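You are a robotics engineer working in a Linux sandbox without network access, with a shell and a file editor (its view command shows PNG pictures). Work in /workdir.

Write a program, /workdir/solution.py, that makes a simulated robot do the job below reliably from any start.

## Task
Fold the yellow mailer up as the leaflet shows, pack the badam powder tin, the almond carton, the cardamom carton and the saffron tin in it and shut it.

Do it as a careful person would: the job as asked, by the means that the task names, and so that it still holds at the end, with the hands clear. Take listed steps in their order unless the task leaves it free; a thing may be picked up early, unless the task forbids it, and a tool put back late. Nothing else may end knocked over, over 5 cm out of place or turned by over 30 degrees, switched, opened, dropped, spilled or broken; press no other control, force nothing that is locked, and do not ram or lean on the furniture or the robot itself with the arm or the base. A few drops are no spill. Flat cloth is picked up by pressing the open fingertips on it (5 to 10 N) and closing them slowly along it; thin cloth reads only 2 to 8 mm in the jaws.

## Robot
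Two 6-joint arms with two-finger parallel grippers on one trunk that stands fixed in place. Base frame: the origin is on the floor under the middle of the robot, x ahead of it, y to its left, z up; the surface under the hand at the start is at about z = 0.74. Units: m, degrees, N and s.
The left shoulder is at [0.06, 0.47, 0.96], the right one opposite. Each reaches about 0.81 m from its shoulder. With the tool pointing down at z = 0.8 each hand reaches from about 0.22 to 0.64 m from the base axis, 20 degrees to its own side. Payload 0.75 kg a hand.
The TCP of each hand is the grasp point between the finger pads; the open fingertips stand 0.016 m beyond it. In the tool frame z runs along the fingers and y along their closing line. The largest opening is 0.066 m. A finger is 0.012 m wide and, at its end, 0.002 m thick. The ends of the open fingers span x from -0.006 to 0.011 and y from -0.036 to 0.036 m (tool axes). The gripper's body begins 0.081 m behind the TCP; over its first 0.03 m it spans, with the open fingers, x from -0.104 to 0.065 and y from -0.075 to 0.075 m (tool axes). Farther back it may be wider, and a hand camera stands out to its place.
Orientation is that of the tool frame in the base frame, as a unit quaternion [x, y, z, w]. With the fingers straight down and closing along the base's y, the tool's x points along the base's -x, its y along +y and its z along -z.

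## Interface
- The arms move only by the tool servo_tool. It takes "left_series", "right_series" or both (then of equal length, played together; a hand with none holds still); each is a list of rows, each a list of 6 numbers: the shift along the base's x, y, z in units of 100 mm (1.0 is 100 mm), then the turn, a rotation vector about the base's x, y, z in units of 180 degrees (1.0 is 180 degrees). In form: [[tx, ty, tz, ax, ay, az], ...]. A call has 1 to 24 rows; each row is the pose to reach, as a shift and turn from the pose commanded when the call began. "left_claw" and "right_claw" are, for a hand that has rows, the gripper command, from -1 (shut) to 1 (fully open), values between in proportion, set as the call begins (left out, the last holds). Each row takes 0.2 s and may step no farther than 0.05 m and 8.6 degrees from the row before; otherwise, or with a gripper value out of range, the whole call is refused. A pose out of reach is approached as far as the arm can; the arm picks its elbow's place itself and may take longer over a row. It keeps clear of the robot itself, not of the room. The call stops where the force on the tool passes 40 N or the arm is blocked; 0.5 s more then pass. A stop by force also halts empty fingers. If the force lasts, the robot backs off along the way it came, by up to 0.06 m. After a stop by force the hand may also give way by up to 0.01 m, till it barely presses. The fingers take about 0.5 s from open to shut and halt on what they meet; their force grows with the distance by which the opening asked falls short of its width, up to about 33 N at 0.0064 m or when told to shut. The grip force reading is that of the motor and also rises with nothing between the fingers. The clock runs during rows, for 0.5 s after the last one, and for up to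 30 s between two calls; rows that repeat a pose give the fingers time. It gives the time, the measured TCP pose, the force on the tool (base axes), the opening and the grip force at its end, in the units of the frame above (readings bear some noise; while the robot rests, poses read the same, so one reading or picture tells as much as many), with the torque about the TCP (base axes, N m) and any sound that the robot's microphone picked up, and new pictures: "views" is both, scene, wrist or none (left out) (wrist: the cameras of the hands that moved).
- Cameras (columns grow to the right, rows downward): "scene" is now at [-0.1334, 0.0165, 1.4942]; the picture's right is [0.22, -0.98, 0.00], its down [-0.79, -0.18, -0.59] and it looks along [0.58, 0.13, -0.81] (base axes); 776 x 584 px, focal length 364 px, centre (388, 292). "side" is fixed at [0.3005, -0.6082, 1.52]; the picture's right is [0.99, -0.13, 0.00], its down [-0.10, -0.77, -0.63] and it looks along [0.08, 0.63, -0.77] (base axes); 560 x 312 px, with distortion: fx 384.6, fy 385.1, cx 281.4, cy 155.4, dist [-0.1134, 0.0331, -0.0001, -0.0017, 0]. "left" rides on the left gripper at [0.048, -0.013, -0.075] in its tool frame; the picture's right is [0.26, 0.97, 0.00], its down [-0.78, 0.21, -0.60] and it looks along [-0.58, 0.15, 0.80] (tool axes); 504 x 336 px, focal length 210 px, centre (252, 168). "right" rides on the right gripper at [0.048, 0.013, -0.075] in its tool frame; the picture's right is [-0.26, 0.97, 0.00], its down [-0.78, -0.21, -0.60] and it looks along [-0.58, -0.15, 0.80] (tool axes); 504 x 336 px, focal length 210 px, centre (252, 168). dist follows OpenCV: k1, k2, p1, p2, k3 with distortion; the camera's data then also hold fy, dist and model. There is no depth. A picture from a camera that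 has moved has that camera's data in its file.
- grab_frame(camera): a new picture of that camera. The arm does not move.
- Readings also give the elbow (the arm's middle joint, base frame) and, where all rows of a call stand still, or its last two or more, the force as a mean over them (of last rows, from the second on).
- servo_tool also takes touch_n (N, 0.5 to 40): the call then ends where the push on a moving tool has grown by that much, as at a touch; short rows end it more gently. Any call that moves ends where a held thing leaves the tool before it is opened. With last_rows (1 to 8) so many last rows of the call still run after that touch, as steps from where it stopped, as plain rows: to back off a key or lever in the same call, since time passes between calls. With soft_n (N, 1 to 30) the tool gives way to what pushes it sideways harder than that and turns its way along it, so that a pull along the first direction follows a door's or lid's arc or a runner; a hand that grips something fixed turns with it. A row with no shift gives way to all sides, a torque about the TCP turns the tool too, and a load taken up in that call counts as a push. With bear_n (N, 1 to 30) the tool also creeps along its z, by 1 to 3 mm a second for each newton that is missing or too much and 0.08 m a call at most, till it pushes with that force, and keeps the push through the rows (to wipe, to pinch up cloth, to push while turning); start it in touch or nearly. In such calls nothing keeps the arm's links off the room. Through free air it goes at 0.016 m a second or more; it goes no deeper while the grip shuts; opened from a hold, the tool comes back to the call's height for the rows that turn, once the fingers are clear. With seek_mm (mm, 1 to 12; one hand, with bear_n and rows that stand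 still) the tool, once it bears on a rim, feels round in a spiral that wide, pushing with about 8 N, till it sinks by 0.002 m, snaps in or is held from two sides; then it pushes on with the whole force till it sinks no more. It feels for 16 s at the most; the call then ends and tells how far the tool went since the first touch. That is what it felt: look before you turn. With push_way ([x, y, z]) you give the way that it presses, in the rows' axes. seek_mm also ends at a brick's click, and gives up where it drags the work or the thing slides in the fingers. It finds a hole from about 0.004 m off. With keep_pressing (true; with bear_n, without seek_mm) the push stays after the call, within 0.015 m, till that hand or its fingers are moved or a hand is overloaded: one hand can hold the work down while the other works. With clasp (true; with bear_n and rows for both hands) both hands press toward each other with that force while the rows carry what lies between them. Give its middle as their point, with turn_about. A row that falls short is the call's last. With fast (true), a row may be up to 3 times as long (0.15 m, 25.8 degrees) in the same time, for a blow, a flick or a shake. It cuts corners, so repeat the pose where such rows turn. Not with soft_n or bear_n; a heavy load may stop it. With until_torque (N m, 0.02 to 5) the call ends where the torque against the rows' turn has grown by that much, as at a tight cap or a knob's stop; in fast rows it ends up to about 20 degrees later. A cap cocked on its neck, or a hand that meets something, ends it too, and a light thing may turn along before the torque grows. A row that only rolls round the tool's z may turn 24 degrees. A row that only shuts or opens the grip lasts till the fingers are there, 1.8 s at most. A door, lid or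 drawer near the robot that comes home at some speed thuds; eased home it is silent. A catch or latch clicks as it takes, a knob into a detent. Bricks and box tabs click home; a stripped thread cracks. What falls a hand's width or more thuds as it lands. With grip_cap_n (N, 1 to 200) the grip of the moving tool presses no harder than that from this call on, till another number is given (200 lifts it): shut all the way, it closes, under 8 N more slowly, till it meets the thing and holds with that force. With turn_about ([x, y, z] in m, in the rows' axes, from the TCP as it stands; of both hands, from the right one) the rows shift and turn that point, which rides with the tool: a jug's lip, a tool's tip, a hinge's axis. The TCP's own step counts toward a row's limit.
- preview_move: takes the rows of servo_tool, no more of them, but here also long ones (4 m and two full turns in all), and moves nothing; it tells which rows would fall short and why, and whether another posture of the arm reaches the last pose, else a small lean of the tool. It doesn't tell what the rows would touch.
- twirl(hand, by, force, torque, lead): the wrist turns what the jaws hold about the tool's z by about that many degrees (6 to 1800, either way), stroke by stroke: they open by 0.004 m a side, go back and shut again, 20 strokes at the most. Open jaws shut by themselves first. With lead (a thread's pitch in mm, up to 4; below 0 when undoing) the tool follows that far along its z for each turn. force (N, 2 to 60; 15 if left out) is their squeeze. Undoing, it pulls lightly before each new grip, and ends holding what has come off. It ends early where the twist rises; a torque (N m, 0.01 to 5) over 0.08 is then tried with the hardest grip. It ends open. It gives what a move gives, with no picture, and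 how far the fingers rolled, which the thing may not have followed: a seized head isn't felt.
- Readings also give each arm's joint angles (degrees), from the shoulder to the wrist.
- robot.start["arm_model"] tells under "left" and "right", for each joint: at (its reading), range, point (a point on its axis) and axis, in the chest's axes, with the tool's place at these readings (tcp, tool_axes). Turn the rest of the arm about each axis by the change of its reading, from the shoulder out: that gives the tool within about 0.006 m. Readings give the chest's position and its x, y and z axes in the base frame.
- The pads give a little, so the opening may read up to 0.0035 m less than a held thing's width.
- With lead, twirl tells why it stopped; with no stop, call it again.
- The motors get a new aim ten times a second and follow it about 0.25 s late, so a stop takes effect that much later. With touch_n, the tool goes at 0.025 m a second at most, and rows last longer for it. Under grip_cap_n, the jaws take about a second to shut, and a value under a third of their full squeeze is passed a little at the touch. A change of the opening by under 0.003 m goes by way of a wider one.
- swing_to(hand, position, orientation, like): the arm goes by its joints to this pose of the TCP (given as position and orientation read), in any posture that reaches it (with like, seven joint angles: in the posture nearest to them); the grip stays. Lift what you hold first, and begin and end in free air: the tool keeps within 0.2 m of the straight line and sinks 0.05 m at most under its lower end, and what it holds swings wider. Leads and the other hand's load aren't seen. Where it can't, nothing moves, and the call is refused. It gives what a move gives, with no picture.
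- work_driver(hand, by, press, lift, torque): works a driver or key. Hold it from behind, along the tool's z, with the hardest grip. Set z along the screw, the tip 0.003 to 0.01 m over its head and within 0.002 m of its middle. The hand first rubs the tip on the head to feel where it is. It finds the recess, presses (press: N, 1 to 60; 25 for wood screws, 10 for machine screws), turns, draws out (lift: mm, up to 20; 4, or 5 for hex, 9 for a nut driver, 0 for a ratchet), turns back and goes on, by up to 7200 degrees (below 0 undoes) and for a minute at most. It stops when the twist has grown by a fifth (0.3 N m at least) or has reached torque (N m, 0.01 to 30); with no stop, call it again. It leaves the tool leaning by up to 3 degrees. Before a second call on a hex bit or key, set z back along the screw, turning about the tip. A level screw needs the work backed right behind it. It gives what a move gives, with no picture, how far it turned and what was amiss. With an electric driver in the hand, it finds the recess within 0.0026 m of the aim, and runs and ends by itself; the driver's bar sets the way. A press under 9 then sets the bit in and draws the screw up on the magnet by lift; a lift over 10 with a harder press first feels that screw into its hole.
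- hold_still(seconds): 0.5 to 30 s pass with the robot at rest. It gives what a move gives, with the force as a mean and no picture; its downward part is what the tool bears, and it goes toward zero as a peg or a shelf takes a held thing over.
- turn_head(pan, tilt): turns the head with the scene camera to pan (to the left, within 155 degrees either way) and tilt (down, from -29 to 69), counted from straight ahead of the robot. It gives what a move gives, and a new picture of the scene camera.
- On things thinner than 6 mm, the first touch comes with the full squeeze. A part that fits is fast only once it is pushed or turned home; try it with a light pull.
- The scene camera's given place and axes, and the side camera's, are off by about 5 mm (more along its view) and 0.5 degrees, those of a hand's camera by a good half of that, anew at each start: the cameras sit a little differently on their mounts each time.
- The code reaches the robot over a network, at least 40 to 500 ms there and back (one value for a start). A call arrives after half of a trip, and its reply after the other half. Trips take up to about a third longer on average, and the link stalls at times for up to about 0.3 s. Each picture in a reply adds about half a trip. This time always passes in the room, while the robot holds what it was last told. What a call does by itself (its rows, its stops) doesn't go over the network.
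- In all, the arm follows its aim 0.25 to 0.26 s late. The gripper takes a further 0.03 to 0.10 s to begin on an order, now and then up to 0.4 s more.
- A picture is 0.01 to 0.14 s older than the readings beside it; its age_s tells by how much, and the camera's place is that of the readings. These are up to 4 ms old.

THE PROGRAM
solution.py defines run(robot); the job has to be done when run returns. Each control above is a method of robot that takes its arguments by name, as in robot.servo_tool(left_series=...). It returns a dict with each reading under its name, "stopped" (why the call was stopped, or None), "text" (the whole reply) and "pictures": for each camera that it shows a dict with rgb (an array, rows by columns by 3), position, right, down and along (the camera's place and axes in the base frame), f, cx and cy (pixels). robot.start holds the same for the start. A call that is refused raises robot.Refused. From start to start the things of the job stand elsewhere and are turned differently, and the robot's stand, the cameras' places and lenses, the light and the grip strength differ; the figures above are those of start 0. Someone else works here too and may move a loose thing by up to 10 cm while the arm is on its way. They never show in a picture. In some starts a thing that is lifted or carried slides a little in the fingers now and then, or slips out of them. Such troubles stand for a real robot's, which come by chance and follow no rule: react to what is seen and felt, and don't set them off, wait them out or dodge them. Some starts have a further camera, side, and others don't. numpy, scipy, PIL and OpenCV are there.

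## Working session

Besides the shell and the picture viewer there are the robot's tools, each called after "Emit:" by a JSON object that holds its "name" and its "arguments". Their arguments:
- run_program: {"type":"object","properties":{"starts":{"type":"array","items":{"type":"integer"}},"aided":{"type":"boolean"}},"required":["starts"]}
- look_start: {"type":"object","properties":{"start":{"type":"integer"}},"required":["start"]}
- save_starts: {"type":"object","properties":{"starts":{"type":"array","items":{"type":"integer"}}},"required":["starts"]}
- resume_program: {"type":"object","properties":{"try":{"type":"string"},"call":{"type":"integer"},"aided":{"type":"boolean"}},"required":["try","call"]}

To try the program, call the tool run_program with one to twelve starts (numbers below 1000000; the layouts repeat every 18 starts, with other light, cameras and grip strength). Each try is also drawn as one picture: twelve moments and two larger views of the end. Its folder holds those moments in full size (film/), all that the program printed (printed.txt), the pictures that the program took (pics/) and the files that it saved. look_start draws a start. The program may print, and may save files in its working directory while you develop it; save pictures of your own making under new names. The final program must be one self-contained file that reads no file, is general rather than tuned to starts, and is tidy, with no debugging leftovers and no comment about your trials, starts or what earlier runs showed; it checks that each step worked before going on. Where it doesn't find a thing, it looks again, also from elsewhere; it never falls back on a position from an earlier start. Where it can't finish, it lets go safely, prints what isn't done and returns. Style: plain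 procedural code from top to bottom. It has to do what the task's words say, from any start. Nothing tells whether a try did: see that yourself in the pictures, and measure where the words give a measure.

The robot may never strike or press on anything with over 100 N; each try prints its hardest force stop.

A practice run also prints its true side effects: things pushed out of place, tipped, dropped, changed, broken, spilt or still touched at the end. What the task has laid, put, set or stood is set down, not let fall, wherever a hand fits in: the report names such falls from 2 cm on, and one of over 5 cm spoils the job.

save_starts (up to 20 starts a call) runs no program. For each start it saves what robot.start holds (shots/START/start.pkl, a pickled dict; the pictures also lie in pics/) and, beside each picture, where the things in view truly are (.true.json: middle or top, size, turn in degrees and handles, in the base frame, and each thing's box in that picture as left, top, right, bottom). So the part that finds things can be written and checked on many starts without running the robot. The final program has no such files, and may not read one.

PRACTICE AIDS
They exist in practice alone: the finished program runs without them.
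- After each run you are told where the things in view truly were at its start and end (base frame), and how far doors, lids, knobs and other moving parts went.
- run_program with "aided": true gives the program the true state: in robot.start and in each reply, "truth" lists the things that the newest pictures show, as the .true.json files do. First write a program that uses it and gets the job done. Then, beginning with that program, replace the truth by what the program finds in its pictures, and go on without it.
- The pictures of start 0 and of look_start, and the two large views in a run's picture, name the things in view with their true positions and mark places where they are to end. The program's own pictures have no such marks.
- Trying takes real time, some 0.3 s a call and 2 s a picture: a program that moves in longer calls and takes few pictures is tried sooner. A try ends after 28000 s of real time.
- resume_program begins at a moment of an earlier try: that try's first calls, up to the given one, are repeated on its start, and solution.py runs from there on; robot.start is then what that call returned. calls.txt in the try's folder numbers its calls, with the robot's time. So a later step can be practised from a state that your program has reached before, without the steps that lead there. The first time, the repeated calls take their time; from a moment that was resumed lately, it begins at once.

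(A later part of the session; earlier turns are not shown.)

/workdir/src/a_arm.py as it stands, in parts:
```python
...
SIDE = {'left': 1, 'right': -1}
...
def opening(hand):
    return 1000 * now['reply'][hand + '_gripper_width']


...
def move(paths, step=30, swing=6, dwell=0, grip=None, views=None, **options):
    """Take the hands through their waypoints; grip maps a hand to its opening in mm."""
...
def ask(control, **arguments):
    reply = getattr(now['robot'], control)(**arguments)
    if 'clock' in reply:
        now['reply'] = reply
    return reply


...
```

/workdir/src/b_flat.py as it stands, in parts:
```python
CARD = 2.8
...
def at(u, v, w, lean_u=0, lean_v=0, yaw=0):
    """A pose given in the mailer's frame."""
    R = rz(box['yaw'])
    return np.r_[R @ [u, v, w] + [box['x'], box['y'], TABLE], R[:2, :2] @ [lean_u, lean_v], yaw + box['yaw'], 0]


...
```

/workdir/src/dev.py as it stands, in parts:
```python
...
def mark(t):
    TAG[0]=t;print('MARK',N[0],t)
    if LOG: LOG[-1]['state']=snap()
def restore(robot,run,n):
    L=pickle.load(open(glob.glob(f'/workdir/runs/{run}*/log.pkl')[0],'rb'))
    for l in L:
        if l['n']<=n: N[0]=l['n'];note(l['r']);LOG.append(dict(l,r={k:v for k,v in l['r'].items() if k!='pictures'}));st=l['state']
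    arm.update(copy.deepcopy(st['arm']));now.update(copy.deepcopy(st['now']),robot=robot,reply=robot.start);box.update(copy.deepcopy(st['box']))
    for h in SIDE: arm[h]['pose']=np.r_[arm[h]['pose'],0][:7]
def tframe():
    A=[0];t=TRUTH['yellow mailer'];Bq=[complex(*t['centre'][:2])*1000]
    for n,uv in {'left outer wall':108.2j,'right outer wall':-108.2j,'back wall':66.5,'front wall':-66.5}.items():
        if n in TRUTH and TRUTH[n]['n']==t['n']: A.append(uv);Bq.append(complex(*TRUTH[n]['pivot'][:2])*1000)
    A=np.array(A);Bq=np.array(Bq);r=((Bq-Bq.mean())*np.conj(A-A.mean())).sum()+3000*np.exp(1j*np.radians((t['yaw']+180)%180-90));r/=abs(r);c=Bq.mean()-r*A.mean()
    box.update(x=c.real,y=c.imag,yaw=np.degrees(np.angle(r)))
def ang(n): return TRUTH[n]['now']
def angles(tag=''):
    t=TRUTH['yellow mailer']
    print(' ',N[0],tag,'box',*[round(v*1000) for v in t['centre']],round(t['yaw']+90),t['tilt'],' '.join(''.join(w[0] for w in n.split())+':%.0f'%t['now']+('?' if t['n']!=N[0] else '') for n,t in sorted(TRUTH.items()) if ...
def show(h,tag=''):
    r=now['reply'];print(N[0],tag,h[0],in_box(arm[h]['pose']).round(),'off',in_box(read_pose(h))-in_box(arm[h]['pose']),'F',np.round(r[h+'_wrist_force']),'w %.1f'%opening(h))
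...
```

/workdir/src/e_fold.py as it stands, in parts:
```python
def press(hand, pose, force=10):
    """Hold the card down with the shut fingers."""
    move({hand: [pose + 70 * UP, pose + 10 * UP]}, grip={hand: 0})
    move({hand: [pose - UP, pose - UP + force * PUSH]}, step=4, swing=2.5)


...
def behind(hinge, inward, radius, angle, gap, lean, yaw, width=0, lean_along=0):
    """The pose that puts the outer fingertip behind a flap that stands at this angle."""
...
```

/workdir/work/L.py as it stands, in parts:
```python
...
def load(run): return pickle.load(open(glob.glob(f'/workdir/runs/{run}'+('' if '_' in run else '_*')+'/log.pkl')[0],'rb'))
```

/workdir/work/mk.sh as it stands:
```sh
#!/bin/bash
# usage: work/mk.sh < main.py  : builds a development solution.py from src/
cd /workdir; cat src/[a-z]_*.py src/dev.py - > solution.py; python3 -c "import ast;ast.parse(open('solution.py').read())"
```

View /workdir/start0/pics/000_scene.png

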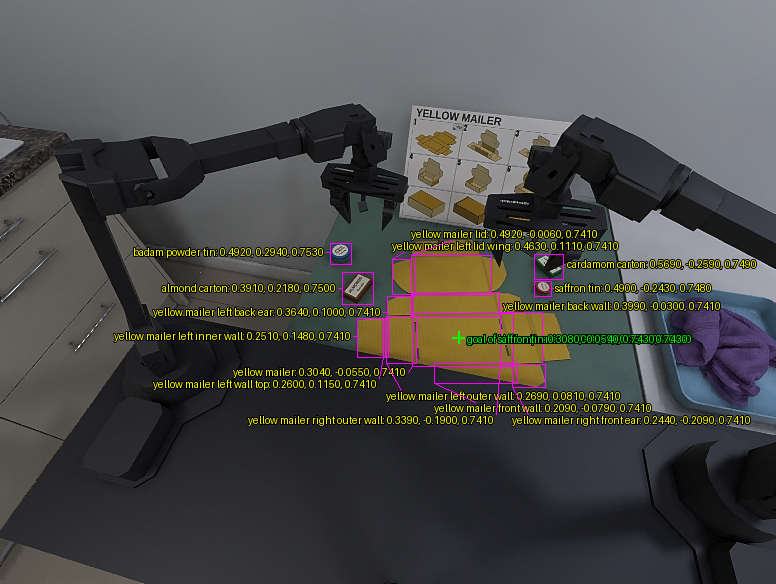

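View /workdir/work/blank.png

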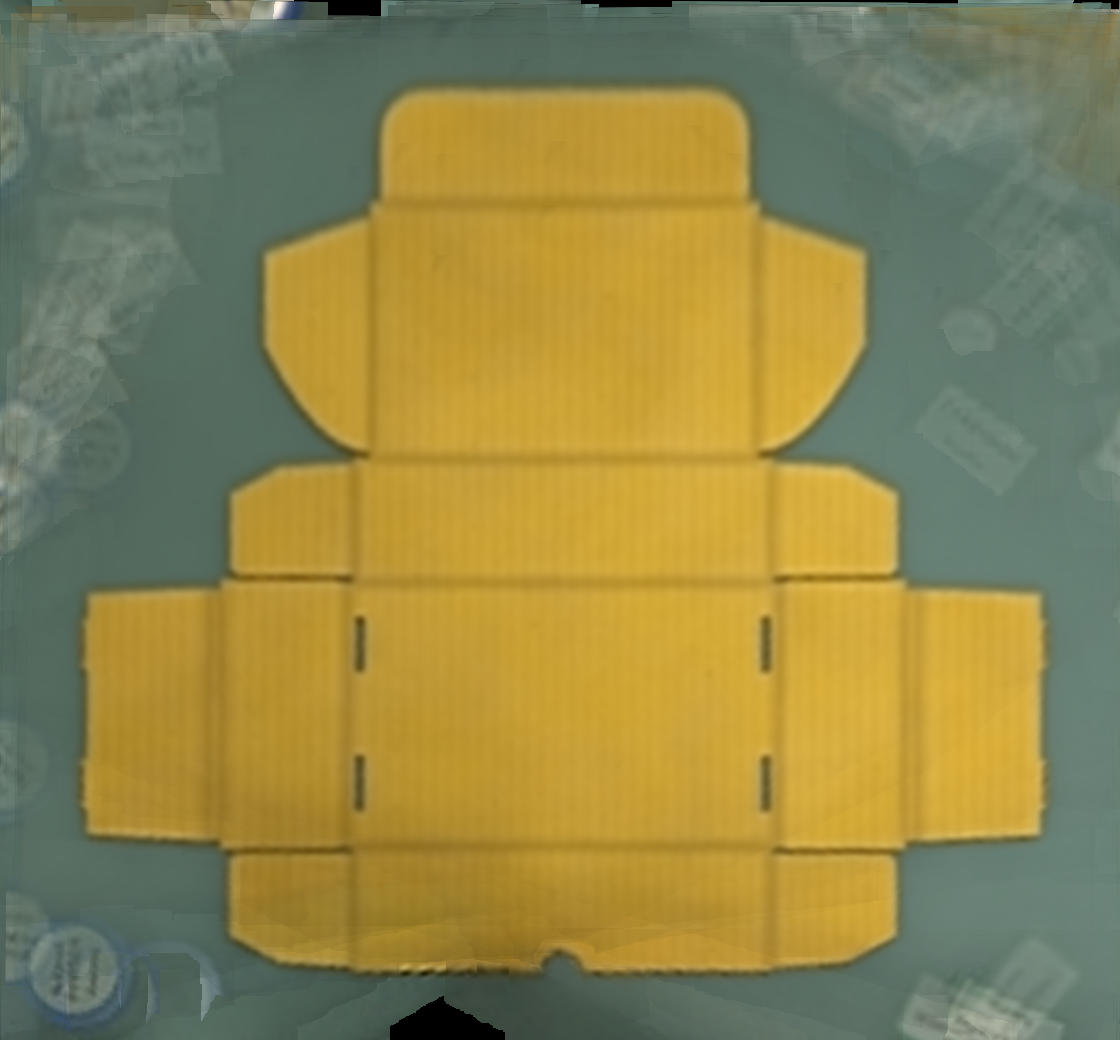

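```bash
cd /workdir && ls work runs/027_start1 runs/027_start1/film && tail -60 solution.py && cat runs/027_start1/printed.txt | tail -70 && python3 -c "
import json
T=json.load(open('shots/1/pics/000_scene.true.json'))
print(T.keys())
for t in T['things']: print(t)
" | cut -c1-420
```

```text
runs/027_start1:
calls.txt
film
film.png
log.pkl
printed.txt
solution.py

runs/027_start1/film:
00_33s.png
01_49s.png
02_64s.png
03_76s.png
04_89s.png
05_103s.png
06_133s.png
07_151s.png
08_171s.png
09_191s.png
10_214s.png
11_234s.png

work:
L.py
a.png
b.png
blank.png
calib.pkl
calibx.pkl
fit1.py
fit2.py
fit3.py
fit4.py
fit5.py
fit6.py
fit7.py
fit8.py
fit9.py
geo.py
kin.py
lib0.py
lib1.py
lib2.py
mk.sh
mont.py
sheet.py
sheet0.png
sheet1.png
t.py
vis0.py
np.set_printoptions(precision=1,suppress=True,linewidth=200)
LOG=[];TRUTH={};N=[0];_ask=ask;TAG=['']
def note(r):
    for t in r.get('truth') or []: TRUTH[t['name'].replace('yellow mailer ','')]=dict(t,n=N[0])
def snap(): return copy.deepcopy(dict(arm=arm,now={k:v for k,v in now.items() if k not in('robot','reply')},box=box))
def ask(control,**a):
    if LOG and LOG[-1]['n']==N[0]: LOG[-1].setdefault('after',snap())
    r=_ask(control,**a);N[0]+=1;note(r)
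    for k in r:
        if not k.startswith(('left_','right_','chest','head','clock','stopped','text','pictures','truth','arm_model','stops so')) and 'joints allow' not in k: print(N[0],k,r[k])
    if r.get('stopped'): print(N[0],'STOP',r['stopped'][:90])
    LOG.append(dict(n=N[0],state=snap(),tag=TAG[0],r={k:v for k,v in r.items() if k!='arm_model'}))
    return r
def mark(t):
    TAG[0]=t;print('MARK',N[0],t)
    if LOG: LOG[-1]['state']=snap()
def restore(robot,run,n):
    L=pickle.load(open(glob.glob(f'/workdir/runs/{run}*/log.pkl')[0],'rb'))
    for l in L:
        if l['n']<=n: N[0]=l['n'];note(l['r']);LOG.append(dict(l,r={k:v for k,v in l['r'].items() if k!='pictures'}));st=l['state']
    arm.update(copy.deepcopy(st['arm']));now.update(copy.deepcopy(st['now']),robot=robot,reply=robot.start);box.update(copy.deepcopy(st['box']))
    for h in SIDE: arm[h]['pose']=np.r_[arm[h]['pose'],0][:7]
def tframe():
    A=[0];t=TRUTH['yellow mailer'];Bq=[complex(*t['centre'][:2])*1000]
    for n,uv in {'left outer wall':108.2j,'right outer wall':-108.2j,'back wall':66.5,'front wall':-66.5}.items():
        if n in TRUTH and TRUTH[n]['n']==t['n']: A.append(uv);Bq.append(complex(*TRUTH[n]['pivot'][:2])*1000)
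    A=np.array(A);Bq=np.array(Bq);r=((Bq-Bq.mean())*np.conj(A-A.mean())).sum()+3000*np.exp(1j*np.radians((t['yaw']+180)%180-90));r/=abs(r);c=Bq.mean()-r*A.mean()
    box.update(x=c.real,y=c.imag,yaw=np.degrees(np.angle(r)))
def ang(n): return TRUTH[n]['now']
def angles(tag=''):
    t=TRUTH['yellow mailer']
    print(' ',N[0],tag,'box',*[round(v*1000) for v in t['centre']],round(t['yaw']+90),t['tilt'],' '.join(''.join(w[0] for w in n.split())+':%.0f'%t['now']+('?' if t['n']!=N[0] else '') for n,t in sorted(TRUTH.items()) if abs(t.get('now',0))>1.9))
def show(h,tag=''):
    r=now['reply'];print(N[0],tag,h[0],in_box(arm[h]['pose']).round(),'off',in_box(read_pose(h))-in_box(arm[h]['pose']),'F',np.round(r[h+'_wrist_force']),'w %.1f'%opening(h))
def run(robot):
    try: main(robot)
    except Failed as e: print('ERR',e)
    except Exception: print(traceback.format_exc()[-600:])
    finally: pickle.dump(LOG,open('log.pkl','wb'))
def scoop(hand,H,length,yaw,cap,E,top=60):
    P=lambda r,a,h=0:behind(*H,r,a,1.4-h,8,yaw,66)
    tframe();move({hand: [P(length + 7,0,45), P(length + 7,0,8)]}, grip={hand: 66},grip_cap_n=200)
    move({hand: [P(length + 7,0,-1), P(length-1,0,-1)]}, step=4)
    move({hand:P(length-1,0,-1)},dwell=5,grip={hand:20},grip_cap_n=cap);print(E,cap,'w %.0f'%opening(hand),end=' | ')
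    for a,st in ((3,.6),(10,2),(20,3),(32,4),(45,4),(top,4)):
        move({hand:P(length-1,a)},step=st);print(a,ang(E),'w%.0f F%.0f'%(opening(hand),np.linalg.norm(now['reply'][hand+'_wrist_force'])),end=' | ')
        if opening(hand)<26: break
    ok=ang(E)>15
    move({hand:[P(length+10,a*.6)]},grip={hand:66},grip_cap_n=200);rise(hand,70);angles();return ok
def main(robot):
    restore(robot,'020',16);tframe();R='right';w=lambda t:ask('hold_still',seconds=t)
    for E,H,Ln in (('right lid wing',((200,-96.8),(0,1)),53.2),('right back ear',((85,-104.8),(0,1)),61.4),('right inner wall',((0,-176),(0,1)),62.3)):
      for cap in (1.5,1,2,3):
        if scoop(R,H,Ln,0,cap,E): break
    mark('scooped')
    P=lambda r,a,g=1.4,l=20:behind(*H,r,a,g,l,0,66)
    move({R:[P(85,40,0,45),P(72,8,0,45),P(48,12,0,45),P(46,40,0,45)]});angles()
    for a in (70,90,110,130,150,165,175): move({R:P(46,a,2 if a<100 else 5,20)},step=10);angles(a)
    show(R);w(10);angles('dwell');move({R:[P(46,a,3,20) for a in (150,120,90,60)]});angles('rel');w(10);angles('later')
    rise(R,100);mark('rolled')
right lid wing 1.5 w 62 | 3 2.1 w62 F10 | 10 0.9 w47 F16 | 20 0.9 w26 F9 |   24  box 331 -29 741 0 0 
right lid wing 1 w 63 | 3 3.9 w63 F24 | 10 5.2 w62 F11 | 20 7.6 w62 F9 | 32 0.3 w47 F6 | 45 0.3 w29 F27 | 60 0.3 w20 F28 |   35  box 332 -29 741 1 0 
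right lid wing 2 w 62 | 3 3.2 w59 F16 | 10 0.6 w49 F20 | 20 0.6 w25 F13 |   43  box 333 -28 741 2 0 
right lid wing 3 w 48 | 3 5.4 w48 F29 | 10 6.4 w48 F9 | 20 0.5 w29 F8 | 32 0.5 w20 F9 |   52  box 335 -28 741 3 0 
right back ear 1.5 w 64 | 3 1.8 w64 F11 | 10 8.6 w64 F9 | 20 -0.0 w47 F7 | 32 0.0 w26 F7 |   61  box 335 -27 741 3 0 
right back ear 1 w 64 | 3 1.8 w64 F9 | 10 9.1 w64 F8 | 20 0.0 w54 F8 | 32 0.0 w33 F7 | 45 0.0 w18 F9 |   71  box 335 -27 741 3 0 
right back ear 2 w 64 | 3 2.5 w64 F10 | 10 9.7 w64 F9 | 20 0.1 w51 F7 | 32 0.1 w26 F9 | 45 0.1 w24 F8 |   81  box 336 -27 741 4 0 
right back ear 3 w 63 | 3 1.9 w63 F9 | 10 9.4 w59 F8 | 20 18.5 w58 F11 | 32 34.2 w55 F9 | 45 12.1 w38 F8 | 60 12.1 w21 F15 |   92  box 336 -27 741 4 0 rbe:12
right inner wall 1.5 w 64 | 3 -0.0 w64 F10 | 10 1.1 w64 F9 | 20 4.1 w64 F11 | 32 8.7 w64 F12 | 45 16.1 w64 F11 | 60 15.8 w64 F10 |   103  box 336 -27 741 4 0 rbe:12 riw:3 rwt:14
MARK 103 scooped
  104  box 336 -27 741 4 0 rbe:12 riw:7 row:5 rwt:22
  105 70 box 336 -27 741 4 0 rbe:12 riw:13 row:12 rwt:33
  106 90 box 336 -27 741 4 0 rbe:12 riw:13 row:20 rwt:34
  107 110 box 336 -27 741 4 0 rbe:12 riw:9 row:33 rwt:28
  108 130 box 336 -27 741 4 0 rbe:12 riw:4 row:44 rwt:17
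  109 150 box 336 -27 741 4 0 rbe:12 riw:3 row:49 rwt:16
110 STOP stopped in row 2 (right hand): the force on the tool passed its limit at 40 N (the reading
ERR stopped in row 2 (right hand): the force on the tool passed its limit at 40 N (the readings are from after the stop); the commanded pose is now the measured one
dict_keys(['time_s', 'things'])
{'name': 'yellow mailer', 'centre': [0.33, -0.029, 0.741], 'size': [0.216, 0.133, 0.003], 'yaw': -90.0, 'tilt': 0, 'foot_top_z': [0.74, 0.743], 'box': [381, 330, 461, 380]}
{'name': 'badam powder tin', 'centre': [0.447, 0.238, 0.753], 'size': [0.056, 0.056, 0.026], 'yaw': -17.0, 'tilt': 0, 'foot_top_z': [0.74, 0.766], 'box': [331, 301, 349, 319]}
{'name': 'yellow mailer inside', 'top': [0.334, -0.029, 0.743], 'size': [0.172, 0.106], 'yaw': -90.0}
{'name': 'almond carton', 'centre': [0.295, 0.334, 0.75], 'size': [0.075, 0.046, 0.02], 'yaw': -36.0, 'tilt': 0, 'foot_top_z': [0.74, 0.76], 'box': [278, 335, 311, 364]}
{'name': 'cardamom carton', 'centre': [0.445, -0.321, 0.749], 'size': [0.062, 0.04, 0.018], 'yaw': 63.0, 'tilt': 0, 'foot_top_z': [0.74, 0.758], 'box': [509, 319, 535, 340]}
{'name': 'saffron tin', 'centre': [0.508, -0.227, 0.748], 'size': [0.038, 0.038, 0.017], 'yaw': -90.0, 'tilt': 0, 'foot_top_z': [0.74, 0.757], 'box': [481, 304, 495, 317]}
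{'name': 'yellow mailer left inner wall', 'centre': [0.331, 0.18, 0.741], 'handles': [[0.331, 0.203, 0.741]], 'moves': 'turns', 'axis': [1.0, 0.0, 0.0], 'pivot': [0.331, 0.149, 0.741], 'now': 0.0, 'shut_open': [90.0, 0.0], 'box': [335, 327, 365, 366]}
{'name': 'yellow mailer left wall top', 'centre': [0.331, 0.146, 0.741], 'moves': 'turns', 'axis': [1.0, 0.0, 0.0], 'pivot': [0.331, 0.142, 0.741], 'now': 0.0, 'shut_open': [90.0, 0.0], 'box': [357, 328, 367, 367]}
{'name': 'yellow mailer left outer wall', 'centre': [0.331, 0.111, 0.741], 'moves': 'turns', 'axis': [1.0, 0.0, 0.0], 'pivot': [0.331, 0.079, 0.741], 'now': 0.0, 'shut_open': [90.0, 0.0], 'box': [358, 327, 388, 370]}
{'name': 'yellow mailer left back ear', 'centre': [0.428, 0.105, 0.741], 'handles': [[0.424, 0.13, 0.741]], 'moves': 'turns', 'axis': [1.0, 0.0, 0.0], 'pivot': [0.429, 0.075, 0.741], 'now': 0.0, 'shut_open': [90.0, 0.0], 'box': [369, 314, 391, 330]}
{'name': 'yellow mailer right outer wall', 'centre': [0.33, -0.169, 0.741], 'moves': 'turns', 'axis': [-1.0, 0.0, 0.0], 'pivot': [0.33, -0.137, 0.741], 'now': 0.0, 'shut_open': [90.0, 0.0], 'box': [460, 338, 486, 383]}
{'name': 'yellow mailer right wall top', 'centre': [0.33, -0.204, 0.741], 'moves': 'turns', 'axis': [-1.0, 0.0, 0.0], 'pivot': [0.33, -0.2, 0.741], 'now': 0.0, 'shut_open': [90.0, 0.0], 'box': [482, 341, 488, 382]}
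{'name': 'yellow mailer left front ear', 'centre': [0.234, 0.106, 0.741], 'handles': [[0.238, 0.131, 0.741]], 'moves': 'turns', 'axis': [1.0, 0.0, 0.0], 'pivot': [0.232, 0.076, 0.741], 'now': -0.0, 'shut_open': [90.0, 0.0], 'box': [357, 369, 382, 385]}
{'name': 'yellow mailer right front ear', 'centre': [0.233, -0.164, 0.741], 'handles': [[0.237, -0.188, 0.741]], 'moves': 'turns', 'axis': [-1.0, 0.0, 0.0], 'pivot': [0.231, -0.134, 0.741], 'now': -0.0, 'shut_open': [90.0, 0.0], 'box': [460, 380, 485, 398]}
{'name': 'yellow mailer left lid wing', 'centre': [0.527, 0.091, 0.741], 'handles': [[0.541, 0.113, 0.741]], 'moves': 'turns', 'axis': [1.0, 0.0, 0.0], 'pivot': [0.523, 0.067, 0.741], 'now': 0.0, 'shut_open': [90.0, 0.0], 'box': [380, 286, 398, 314]}
{'name': 'yellow mailer right inner wall', 'centre': [0.33, -0.238, 0.741], 'handles': [[0.33, -0.261, 0.741]], 'moves': 'turns', 'axis': [-1.0, 0.0, 0.0], 'pivot': [0.33, -0.207, 0.741], 'now': 0.0, 'shut_open': [90.0, 0.0], 'box': [484, 341, 512, 384]}
```

```bash
cd /workdir && work/mk.sh <<'E'
def scoop2(u,hv,length,cap,E,top=45,lean=14):
    P=lambda r,a,h=0:{k:behind((u,s*hv),(0,-s),r,a,1.4-h,lean,0,66) for k,s in SIDE.items()}
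    S=lambda *ps:{k:[p[k] for p in ps] for k in SIDE}
    both=lambda w:dict(left=w,right=w)
    st=lambda:'%.0f/%.0f w%.0f/%.0f bw%.0f t%d'%(ang('left '+E),ang('right '+E),opening('left'),opening('right'),ang('back wall'),TRUTH['yellow mailer']['tilt'])
    tframe();move(S(P(length + 7,0,45), P(length + 7,0,8)), grip=both(66),grip_cap_n=200)
    move(S(P(length + 7,0,-1), P(length-2,0,-1)), step=4)
    move(P(length-2,0,-1),dwell=3,grip=both(20),grip_cap_n=cap);print(E,cap,st(),end=' | ')
    for a,stp in ((3,.6),(10,2),(20,3),(32,4),(top,4)):
        move(P(length-2,a),step=stp);print(a,st(),end=' | ')
        if opening('left')<22: break
    ok=ang('left '+E)>25
    move(P(length+10,a*.6),grip=both(66),grip_cap_n=200);move(P(length+10,0,70));angles();return ok
def main(robot):
    restore(robot,'017',12);tframe()
    for E,u,hv,Ln in (('lid wing',205,96.8,53.2),('back ear',90,104.8,61.4),('front ear',-90,104.8,61.4)):
      for cap in (6,4,8,5):
        if scoop2(u,hv,Ln,cap,E): break
      mark(E)
E
```

```text
(no output)
```

Emit:
{"name": "resume_program", "arguments": {"try": "017_start1", "call": 12, "aided": true}}

```text
start 1: the program ran to its end; ended at 214 s after 84 calls; force stops 1, the hardest at 40 N; side effects: gift box right front ear is still touched; gift box left front ear is still touched; picture: runs/028_start1/film.png
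truly, at the start (base frame, m): yellow mailer middle [0.33, -0.029, 0.741], turned -90.0 degrees; badam powder tin middle [0.447, 0.238, 0.753], turned -17.0 degrees; yellow mailer inside top [0.334, -0.029, 0.743], turned -90.0 degrees; almond carton middle [0.295, 0.334, 0.75], turned -36.0 degrees; cardamom carton middle [0.445, -0.321, 0.749], turned 63.0 degrees; saffron tin middle [0.508, -0.227, 0.748], turned -90.0 degrees; yellow mailer left inner wall middle [0.331, 0.18, 0.741], turned to 0.0 degrees (shut 90.0, open 0.0); yellow mailer left wall top middle [0.331, 0.146, 0.741], turned to 0.0 degrees (shut 90.0, open 0.0); yellow mailer left outer wall middle [0.331, 0.111, 0.741], turned to 0.0 degrees (shut 90.0, open 0.0); yellow mailer left back ear middle [0.428, 0.105, 0.741], turned to 0.0 degrees (shut 90.0, open 0.0); yellow mailer right outer wall middle [0.33, -0.169, 0.741], turned to 0.0 degrees (shut 90.0, open 0.0); yellow mailer right wall top middle [0.33, -0.204, 0.741], turned to 0.0 degrees (shut 90.0, open 0.0); yellow mailer left front ear middle [0.234, 0.106, 0.741], turned to -0.0 degrees (shut 90.0, open 0.0); yellow mailer right front ear middle [0.233, -0.164, 0.741], turned to -0.0 degrees (shut 90.0, open 0.0); yellow mailer left lid wing middle [0.527, 0.091, 0.741], turned to 0.0 degrees (shut 90.0, open 0.0); yellow mailer right inner wall middle [0.33, -0.238, 0.741], turned to 0.0 degrees (shut 90.0, open 0.0)
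truly, at the end (base frame, m): yellow mailer middle [0.359, -0.091, 0.742], turned -84.0 degrees; badam powder tin middle [0.447, 0.238, 0.753], turned -17.0 degrees; yellow mailer inside top [0.363, -0.09, 0.743], turned -84.0 degrees; almond carton middle [0.295, 0.334, 0.75], turned -36.0 degrees; cardamom carton middle [0.46, -0.335, 0.749], turned 65.0 degrees; saffron tin middle [0.521, -0.291, 0.748], turned -99.0 degrees; yellow mailer right front ear middle [0.277, -0.235, 0.742], turned to 0.2 degrees (shut 90.0, open 0.0); yellow mailer left front ear middle [0.248, 0.033, 0.742], turned to -0.2 degrees (shut 90.0, open 0.0); yellow mailer left outer wall middle [0.344, 0.049, 0.742], turned to 0.5 degrees (shut 90.0, open 0.0); yellow mailer right outer wall middle [0.373, -0.23, 0.742], turned to -0.1 degrees (shut 90.0, open 0.0); yellow mailer left wall top middle [0.34, 0.083, 0.742], turned to 1.0 degrees (shut 90.0, open 0.0); yellow mailer right wall top middle [0.377, -0.264, 0.742], turned to 0.1 degrees (shut 90.0, open 0.0); yellow mailer left inner wall middle [0.337, 0.117, 0.744], turned to 0.9 degrees (shut 90.0, open 0.0); yellow mailer right inner wall middle [0.381, -0.299, 0.742], turned to 0.1 degrees (shut 90.0, open 0.0); yellow mailer front wall middle [0.261, -0.101, 0.742], turned to -0.4 degrees (shut 90.0, open 0.0); yellow mailer left back ear middle [0.441, 0.053, 0.747], turned to 9.9 degrees (shut 90.0, open 0.0)
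truly, parts that move: yellow mailer left inner wall turns from 90 (shut) to 0 (open) degrees: 0 at the start, 0 to 0.9 on the way, 0.9 at the end; yellow mailer left wall top turns from 90 (shut) to 0 (open) degrees: 0 at the start, 0 to 1 on the way, 1 at the end; yellow mailer left outer wall turns from 90 (shut) to 0 (open) degrees: 0 at the start, 0 to 1 on the way, 0.5 at the end; yellow mailer left back ear turns from 90 (shut) to 0 (open) degrees: 0 at the start, 0 to 19.1 on the way, 9.9 at the end; yellow mailer right outer wall turns from 90 (shut) to 0 (open) degrees: 0 at the start, -0.4 to 0.2 on the way, -0.1 at the end; yellow mailer right wall top turns from 90 (shut) to 0 (open) degrees: 0 at the start, 0 to 0.2 on the way, 0.1 at the end; yellow mailer left front ear turns from 90 (shut) to 0 (open) degrees: -0 at the start, -12 to 1.1 on the way, -0.2 at the end; yellow mailer right front ear turns from 90 (shut) to 0 (open) degrees: -0 at the start, -11.9 to 0.4 on the way, 0.2 at the end
lid wing 6 -0/-0 w43/47 bw-0 t0 | 3 -0/2 w40/44 bw0 t0 | 10 -0/2 w40/44 bw0 t1 | 20 0/2 w41/44 bw0 t2 | 32 -0/2 w25/29 bw0 t0 | 45 -0/2 w21/20 bw0 t0 |   22  box 338 -30 741 0 0 
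lid wing 4 0/2 w50/66 bw-0 t0 | 3 4/5 w44/66 bw0 t0 | 10 6/10 w44/66 bw0 t1 | 20 0/4 w19/41 bw-0 t0 |   30  box 342 -33 742 1 0 rlw:4
lid wing 8 -0/4 w34/37 bw-0 t0 | 3 2/12 w32/33 bw-0 t0 | 10 14/24 w27/29 bw-0 t0 | 20 4/12 w26/19 bw0 t0 | 32 4/12 w22/19 bw0 t0 |   39  box 345 -20 742 3 0 llw:4 rlw:12
lid wing 5 4/22 w38/30 bw-0 t0 | 3 12/64 w23/20 bw-0 t0 | 10 12/68 w20/19 bw0 t1 |   46  box 347 -33 742 4 0 llw:6 rlw:32
MARK 46 lid wing
back ear 6 -0/0 w60/56 bw-0 t0 | 3 0/3 w59/53 bw-0 t0 | 10 7/11 w59/53 bw-0 t0 | 20 19/22 w56/46 bw-0 t0 | 32 8/11 w37/19 bw-0 t0 | 45 8/11 w23/19 bw-0 t0 |   56  box 352 -28 742 4 0 lbe:8 llw:6 rbe:11 rlw:32
back ear 4 13/59 w23/20 bw-0 t0 | 3 18/62 w21/20 bw-0 t1 |   62  box 356 -47 742 5 0 lbe:10 llw:6 rbe:32 rlw:32
back ear 8 14/62 w20/20 bw-0 t0 | 3 17/62 w20/20 bw-0 t1 |   68  box 357 -69 742 5 0 lbe:10 llw:6 rbe:34 rlw:32
back ear 5 14/61 w22/19 bw-0 t0 | 3 18/62 w20/19 bw-0 t1 |   74  box 357 -85 742 5 0 lbe:10 llw:6 rbe:34 rlw:32
MARK 74 back ear
front ear 6 -0/0 w64/65 bw-0 t0 | 3 -2/-1 w61/64 bw-0 t0 | 10 -11/-11 w60/63 bw-0 t3 | 20 -10/-11 w60/63 bw-0 t4 | 32 -8/-12 w61/63 bw-0 t5 | 45 -7/-11 w66/66 bw-0 t6 |   84  box 358 -86 742 5 0 lbe:10? llw:6? rbe:33 rlw:32?
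front ear 4 -12/-11 w64/62 bw-0 t2 | 3 -11/-11 w64/62 bw-0 t2 | 10 -11/-11 w64/62 bw-0 t3 | 20 -10/-11 w64/62 bw-0 t4 | 32 -8/-11 w65/62 bw-0 t5 | 45 -7/-11 w66/66 bw-0 t6 |   94  box 357 -88 742 5 0 lbe:10? llw:6? rbe:33 rlw:32?
96 STOP stopped in row 6 (right hand): the force on the tool passed its limit at 40 N (the reading
ERR stopped in row 6 (right hand): the force on the tool passed its limit at 40 N (the readings are from after the stop); the commanded pose is now the measured one
```

View /workdir/runs/028_start1/film.png

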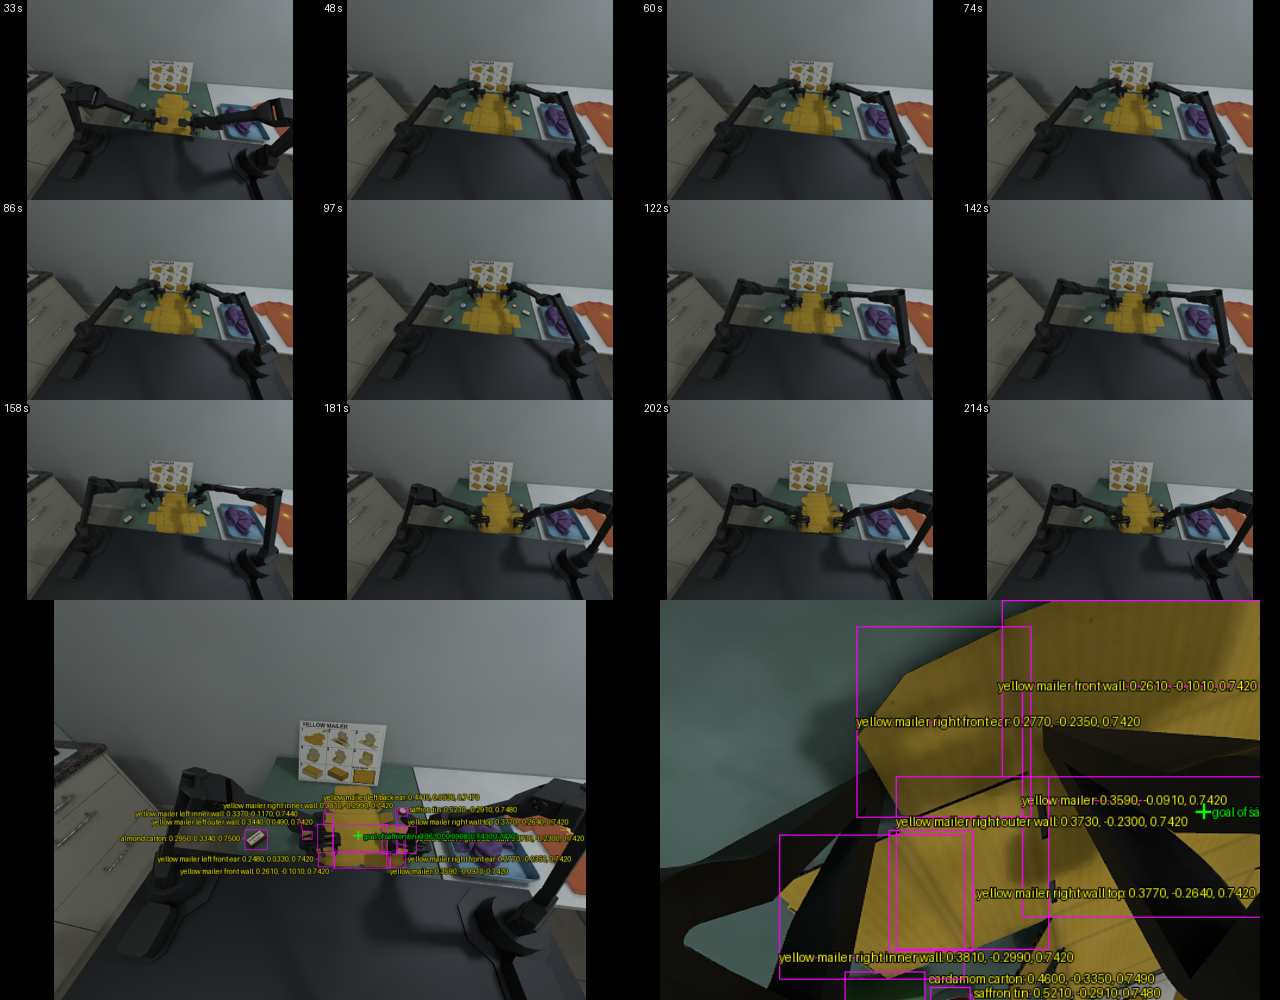

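```bash
cd /workdir
work/mk.sh <<'E'
def main(robot):
    restore(robot,'028',62);tframe();R='right';w=lambda t:ask('hold_still',seconds=t)
    press('left',at(30,50,CARD,0,-20,-90));tframe()
    H=((205,-96.8),(0,1));E='right lid wing'
    P=lambda r,a,g=1.4,l=30:behind(*H,r,a,g,l,0,0)
    move({R:[P(80,50,0,50),P(70,8,0,50)]},grip={R:0})
    move({R:[P(46,15,0,50)]});angles()
    def back(a0):
        move({R:[P(46,a,3,50) for a in np.arange(a0-20,29,-20)]});angles('rel')
    for top in (90,90,90):
        move({R:[P(46,a,3,50) for a in (50,70,top)]});angles('top');back(top)
    move({R:[P(46,a,3,50) for a in (50,70,90)]});w(15);angles('dwell');back(90);w(10);angles('later')
    move({R:[P(46,a,3,50) for a in (50,70,90)]})
    for a in (105,115,125,135,150,165): move({R:P(46,a,3,40)},step=10);angles(a);show(R)
    back(165);w(10);angles('later')
E
```

```text
(no output)
```

Emit:
{"name": "resume_program", "arguments": {"try": "028_start1", "call": 62, "aided": true}}

```text
start 1: the program ran to its end; ended at 211 s after 23 calls; force stops 0; side effects: gift box is still touched; picture: runs/029_start1/film.png
truly, at the start (base frame, m): yellow mailer middle [0.33, -0.029, 0.741], turned -90.0 degrees; badam powder tin middle [0.447, 0.238, 0.753], turned -17.0 degrees; yellow mailer inside top [0.334, -0.029, 0.743], turned -90.0 degrees; almond carton middle [0.295, 0.334, 0.75], turned -36.0 degrees; cardamom carton middle [0.445, -0.321, 0.749], turned 63.0 degrees; saffron tin middle [0.508, -0.227, 0.748], turned -90.0 degrees; yellow mailer left inner wall middle [0.331, 0.18, 0.741], turned to 0.0 degrees (shut 90.0, open 0.0); yellow mailer left wall top middle [0.331, 0.146, 0.741], turned to 0.0 degrees (shut 90.0, open 0.0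); yellow mailer left outer wall middle [0.331, 0.111, 0.741], turned to 0.0 degrees (shut 90.0, open 0.0); yellow mailer left back ear middle [0.428, 0.105, 0.741], turned to 0.0 degrees (shut 90.0, open 0.0); yellow mailer right outer wall middle [0.33, -0.169, 0.741], turned to 0.0 degrees (shut 90.0, open 0.0); yellow mailer right wall top middle [0.33, -0.204, 0.741], turned to 0.0 degrees (shut 90.0, open 0.0); yellow mailer left front ear middle [0.234, 0.106, 0.741], turned to -0.0 degrees (shut 90.0, open 0.0); yellow mailer right front ear middle [0.233, -0.164, 0.741], turned to -0.0 degrees (shut 90.0, open 0.0); yellow mailer left lid wing middle [0.527, 0.091, 0.741], turned to 0.0 degrees (shut 90.0, open 0.0); yellow mailer right inner wall middle [0.33, -0.238, 0.741], turned to 0.0 degrees (shut 90.0, open 0.0)
truly, at the end (base frame, m): yellow mailer middle [0.357, -0.048, 0.741], turned -85.0 degrees; badam powder tin middle [0.447, 0.238, 0.753], turned -17.0 degrees; yellow mailer inside top [0.361, -0.048, 0.743], turned -85.0 degrees; almond carton middle [0.295, 0.334, 0.75], turned -36.0 degrees; cardamom carton middle [0.445, -0.321, 0.749], turned 63.0 degrees; saffron tin middle [0.508, -0.227, 0.748], turned -90.0 degrees; yellow mailer right lid wing middle [0.561, -0.132, 0.765], turned to 80.7 degrees (shut 90.0, open 0.0); yellow mailer back wall middle [0.454, -0.04, 0.741], turned to 0.0 degrees (shut 90.0, open 0.0); yellow mailer left outer wall middle [0.344, 0.091, 0.742], turned to 0.4 degrees (shut 90.0, open 0.0); yellow mailer left back ear middle [0.441, 0.094, 0.747], turned to 9.9 degrees (shut 90.0, open 0.0); yellow mailer right back ear middle [0.464, -0.17, 0.757], turned to 31.4 degrees (shut 90.0, open 0.0); yellow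 mailer left wall top middle [0.341, 0.126, 0.742], turned to 0.2 degrees (shut 90.0, open 0.0); yellow mailer front wall middle [0.259, -0.057, 0.742], turned to 0.1 degrees (shut 90.0, open 0.0); yellow mailer lid middle [0.55, -0.031, 0.742], turned to -0.0 degrees (shut 90.0, open 0.0); yellow mailer left front ear middle [0.248, 0.078, 0.742], turned to 0.8 degrees (shut 90.0, open 0.0); yellow mailer left inner wall middle [0.338, 0.16, 0.742], turned to 0.1 degrees (shut 90.0, open 0.0)
truly, parts that move: yellow mailer left inner wall turns from 90 (shut) to 0 (open) degrees: 0 at the start, 0 to 0.1 on the way, 0.1 at the end; yellow mailer left wall top turns from 90 (shut) to 0 (open) degrees: 0 at the start, 0 to 0.2 on the way, 0.2 at the end; yellow mailer left outer wall turns from 90 (shut) to 0 (open) degrees: 0 at the start, 0 to 0.7 on the way, 0.4 at the end; yellow mailer left back ear turns from 90 (shut) to 0 (open) degrees: 0 at the start, 0 to 19.1 on the way, 9.9 at the end; yellow mailer right outer wall turns from 90 (shut) to 0 (open) degrees: 0 at the start, 0 to 0.2 on the way, 0 at the end; yellow mailer right wall top turns from 90 (shut) to 0 (open) degrees: 0 at the start, 0 to 0 on the way, 0 at the end; yellow mailer left front ear turns from 90 (shut) to 0 (open) degrees: -0 at the start, -0 to 0.9 on the way, 0.8 at the end; yellow mailer right front ear turns from 90 (shut) to 0 (open) degrees: -0 at the start, -0 to -0 on the way, -0 at the end
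  66  box 356 -48 741 5 0 lbe:10 llw:6? rbe:32 rlw:32
  67 top box 356 -48 741 5 0 lbe:10 llw:6? rbe:32 rlw:83
  68 rel box 356 -48 741 5 0 lbe:10 llw:6? rbe:31 rlw:39
  69 top box 356 -48 741 5 0 lbe:10 llw:6? rbe:31 rlw:86
  70 rel box 356 -48 741 5 0 lbe:10 llw:6? rbe:31 rlw:42
  71 top box 356 -48 741 5 0 lbe:10 llw:6? rbe:31 rlw:85
  72 rel box 356 -48 741 5 0 lbe:10 llw:6? rbe:31 rlw:43
  74 dwell box 356 -48 741 5 0 lbe:10 llw:6? rbe:31 rlw:87
  75 rel box 356 -48 741 5 0 lbe:10 llw:6? rbe:31 rlw:50
  76 later box 356 -48 741 5 0 lbe:10 llw:6? rbe:31 rlw:50
  78 105 box 356 -48 741 5 0 lbe:10 llw:6? rbe:31 rlw:101
78  r [205. -87.  47.] off [ 0.6 -2.5 -3.1] F [-10.  -6.  -0.] w 0.0
  79 115 box 356 -48 741 5 0 lbe:10 llw:6? rbe:31 rlw:110
79  r [205. -79.  45.] off [ 2.6 -2.3  1.4] F [-22. -11.   4.] w 0.0
  80 125 box 356 -48 741 5 0 lbe:10 llw:6? rbe:31 rlw:120
80  r [205. -72.  41.] off [ 3.3 -2.2  1.9] F [-22. -12.   4.] w 0.0
  81 135 box 356 -48 741 5 0 lbe:10 llw:6? rbe:31 rlw:130
81  r [205. -66.  37.] off [ 3.2 -1.4  2.1] F [-22. -12.   5.] w 0.0
  82 150 box 356 -48 741 5 0 lbe:10 llw:6? rbe:31 rlw:144
82  r [205. -58.  28.] off [ 3.4 -0.7  2.8] F [-23. -12.   6.] w 0.0
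  83 165 box 356 -48 741 5 0 lbe:10 llw:6? rbe:31 rlw:158
83  r [205. -52.  17.] off [3.6 0.1 4. ] F [-19. -11.   6.] w 0.0
  84 rel box 356 -48 741 5 0 lbe:10 llw:6? rbe:31 rlw:81
  85 later box 357 -48 741 5 0 lbe:10 llw:6? rbe:31 rlw:81
```

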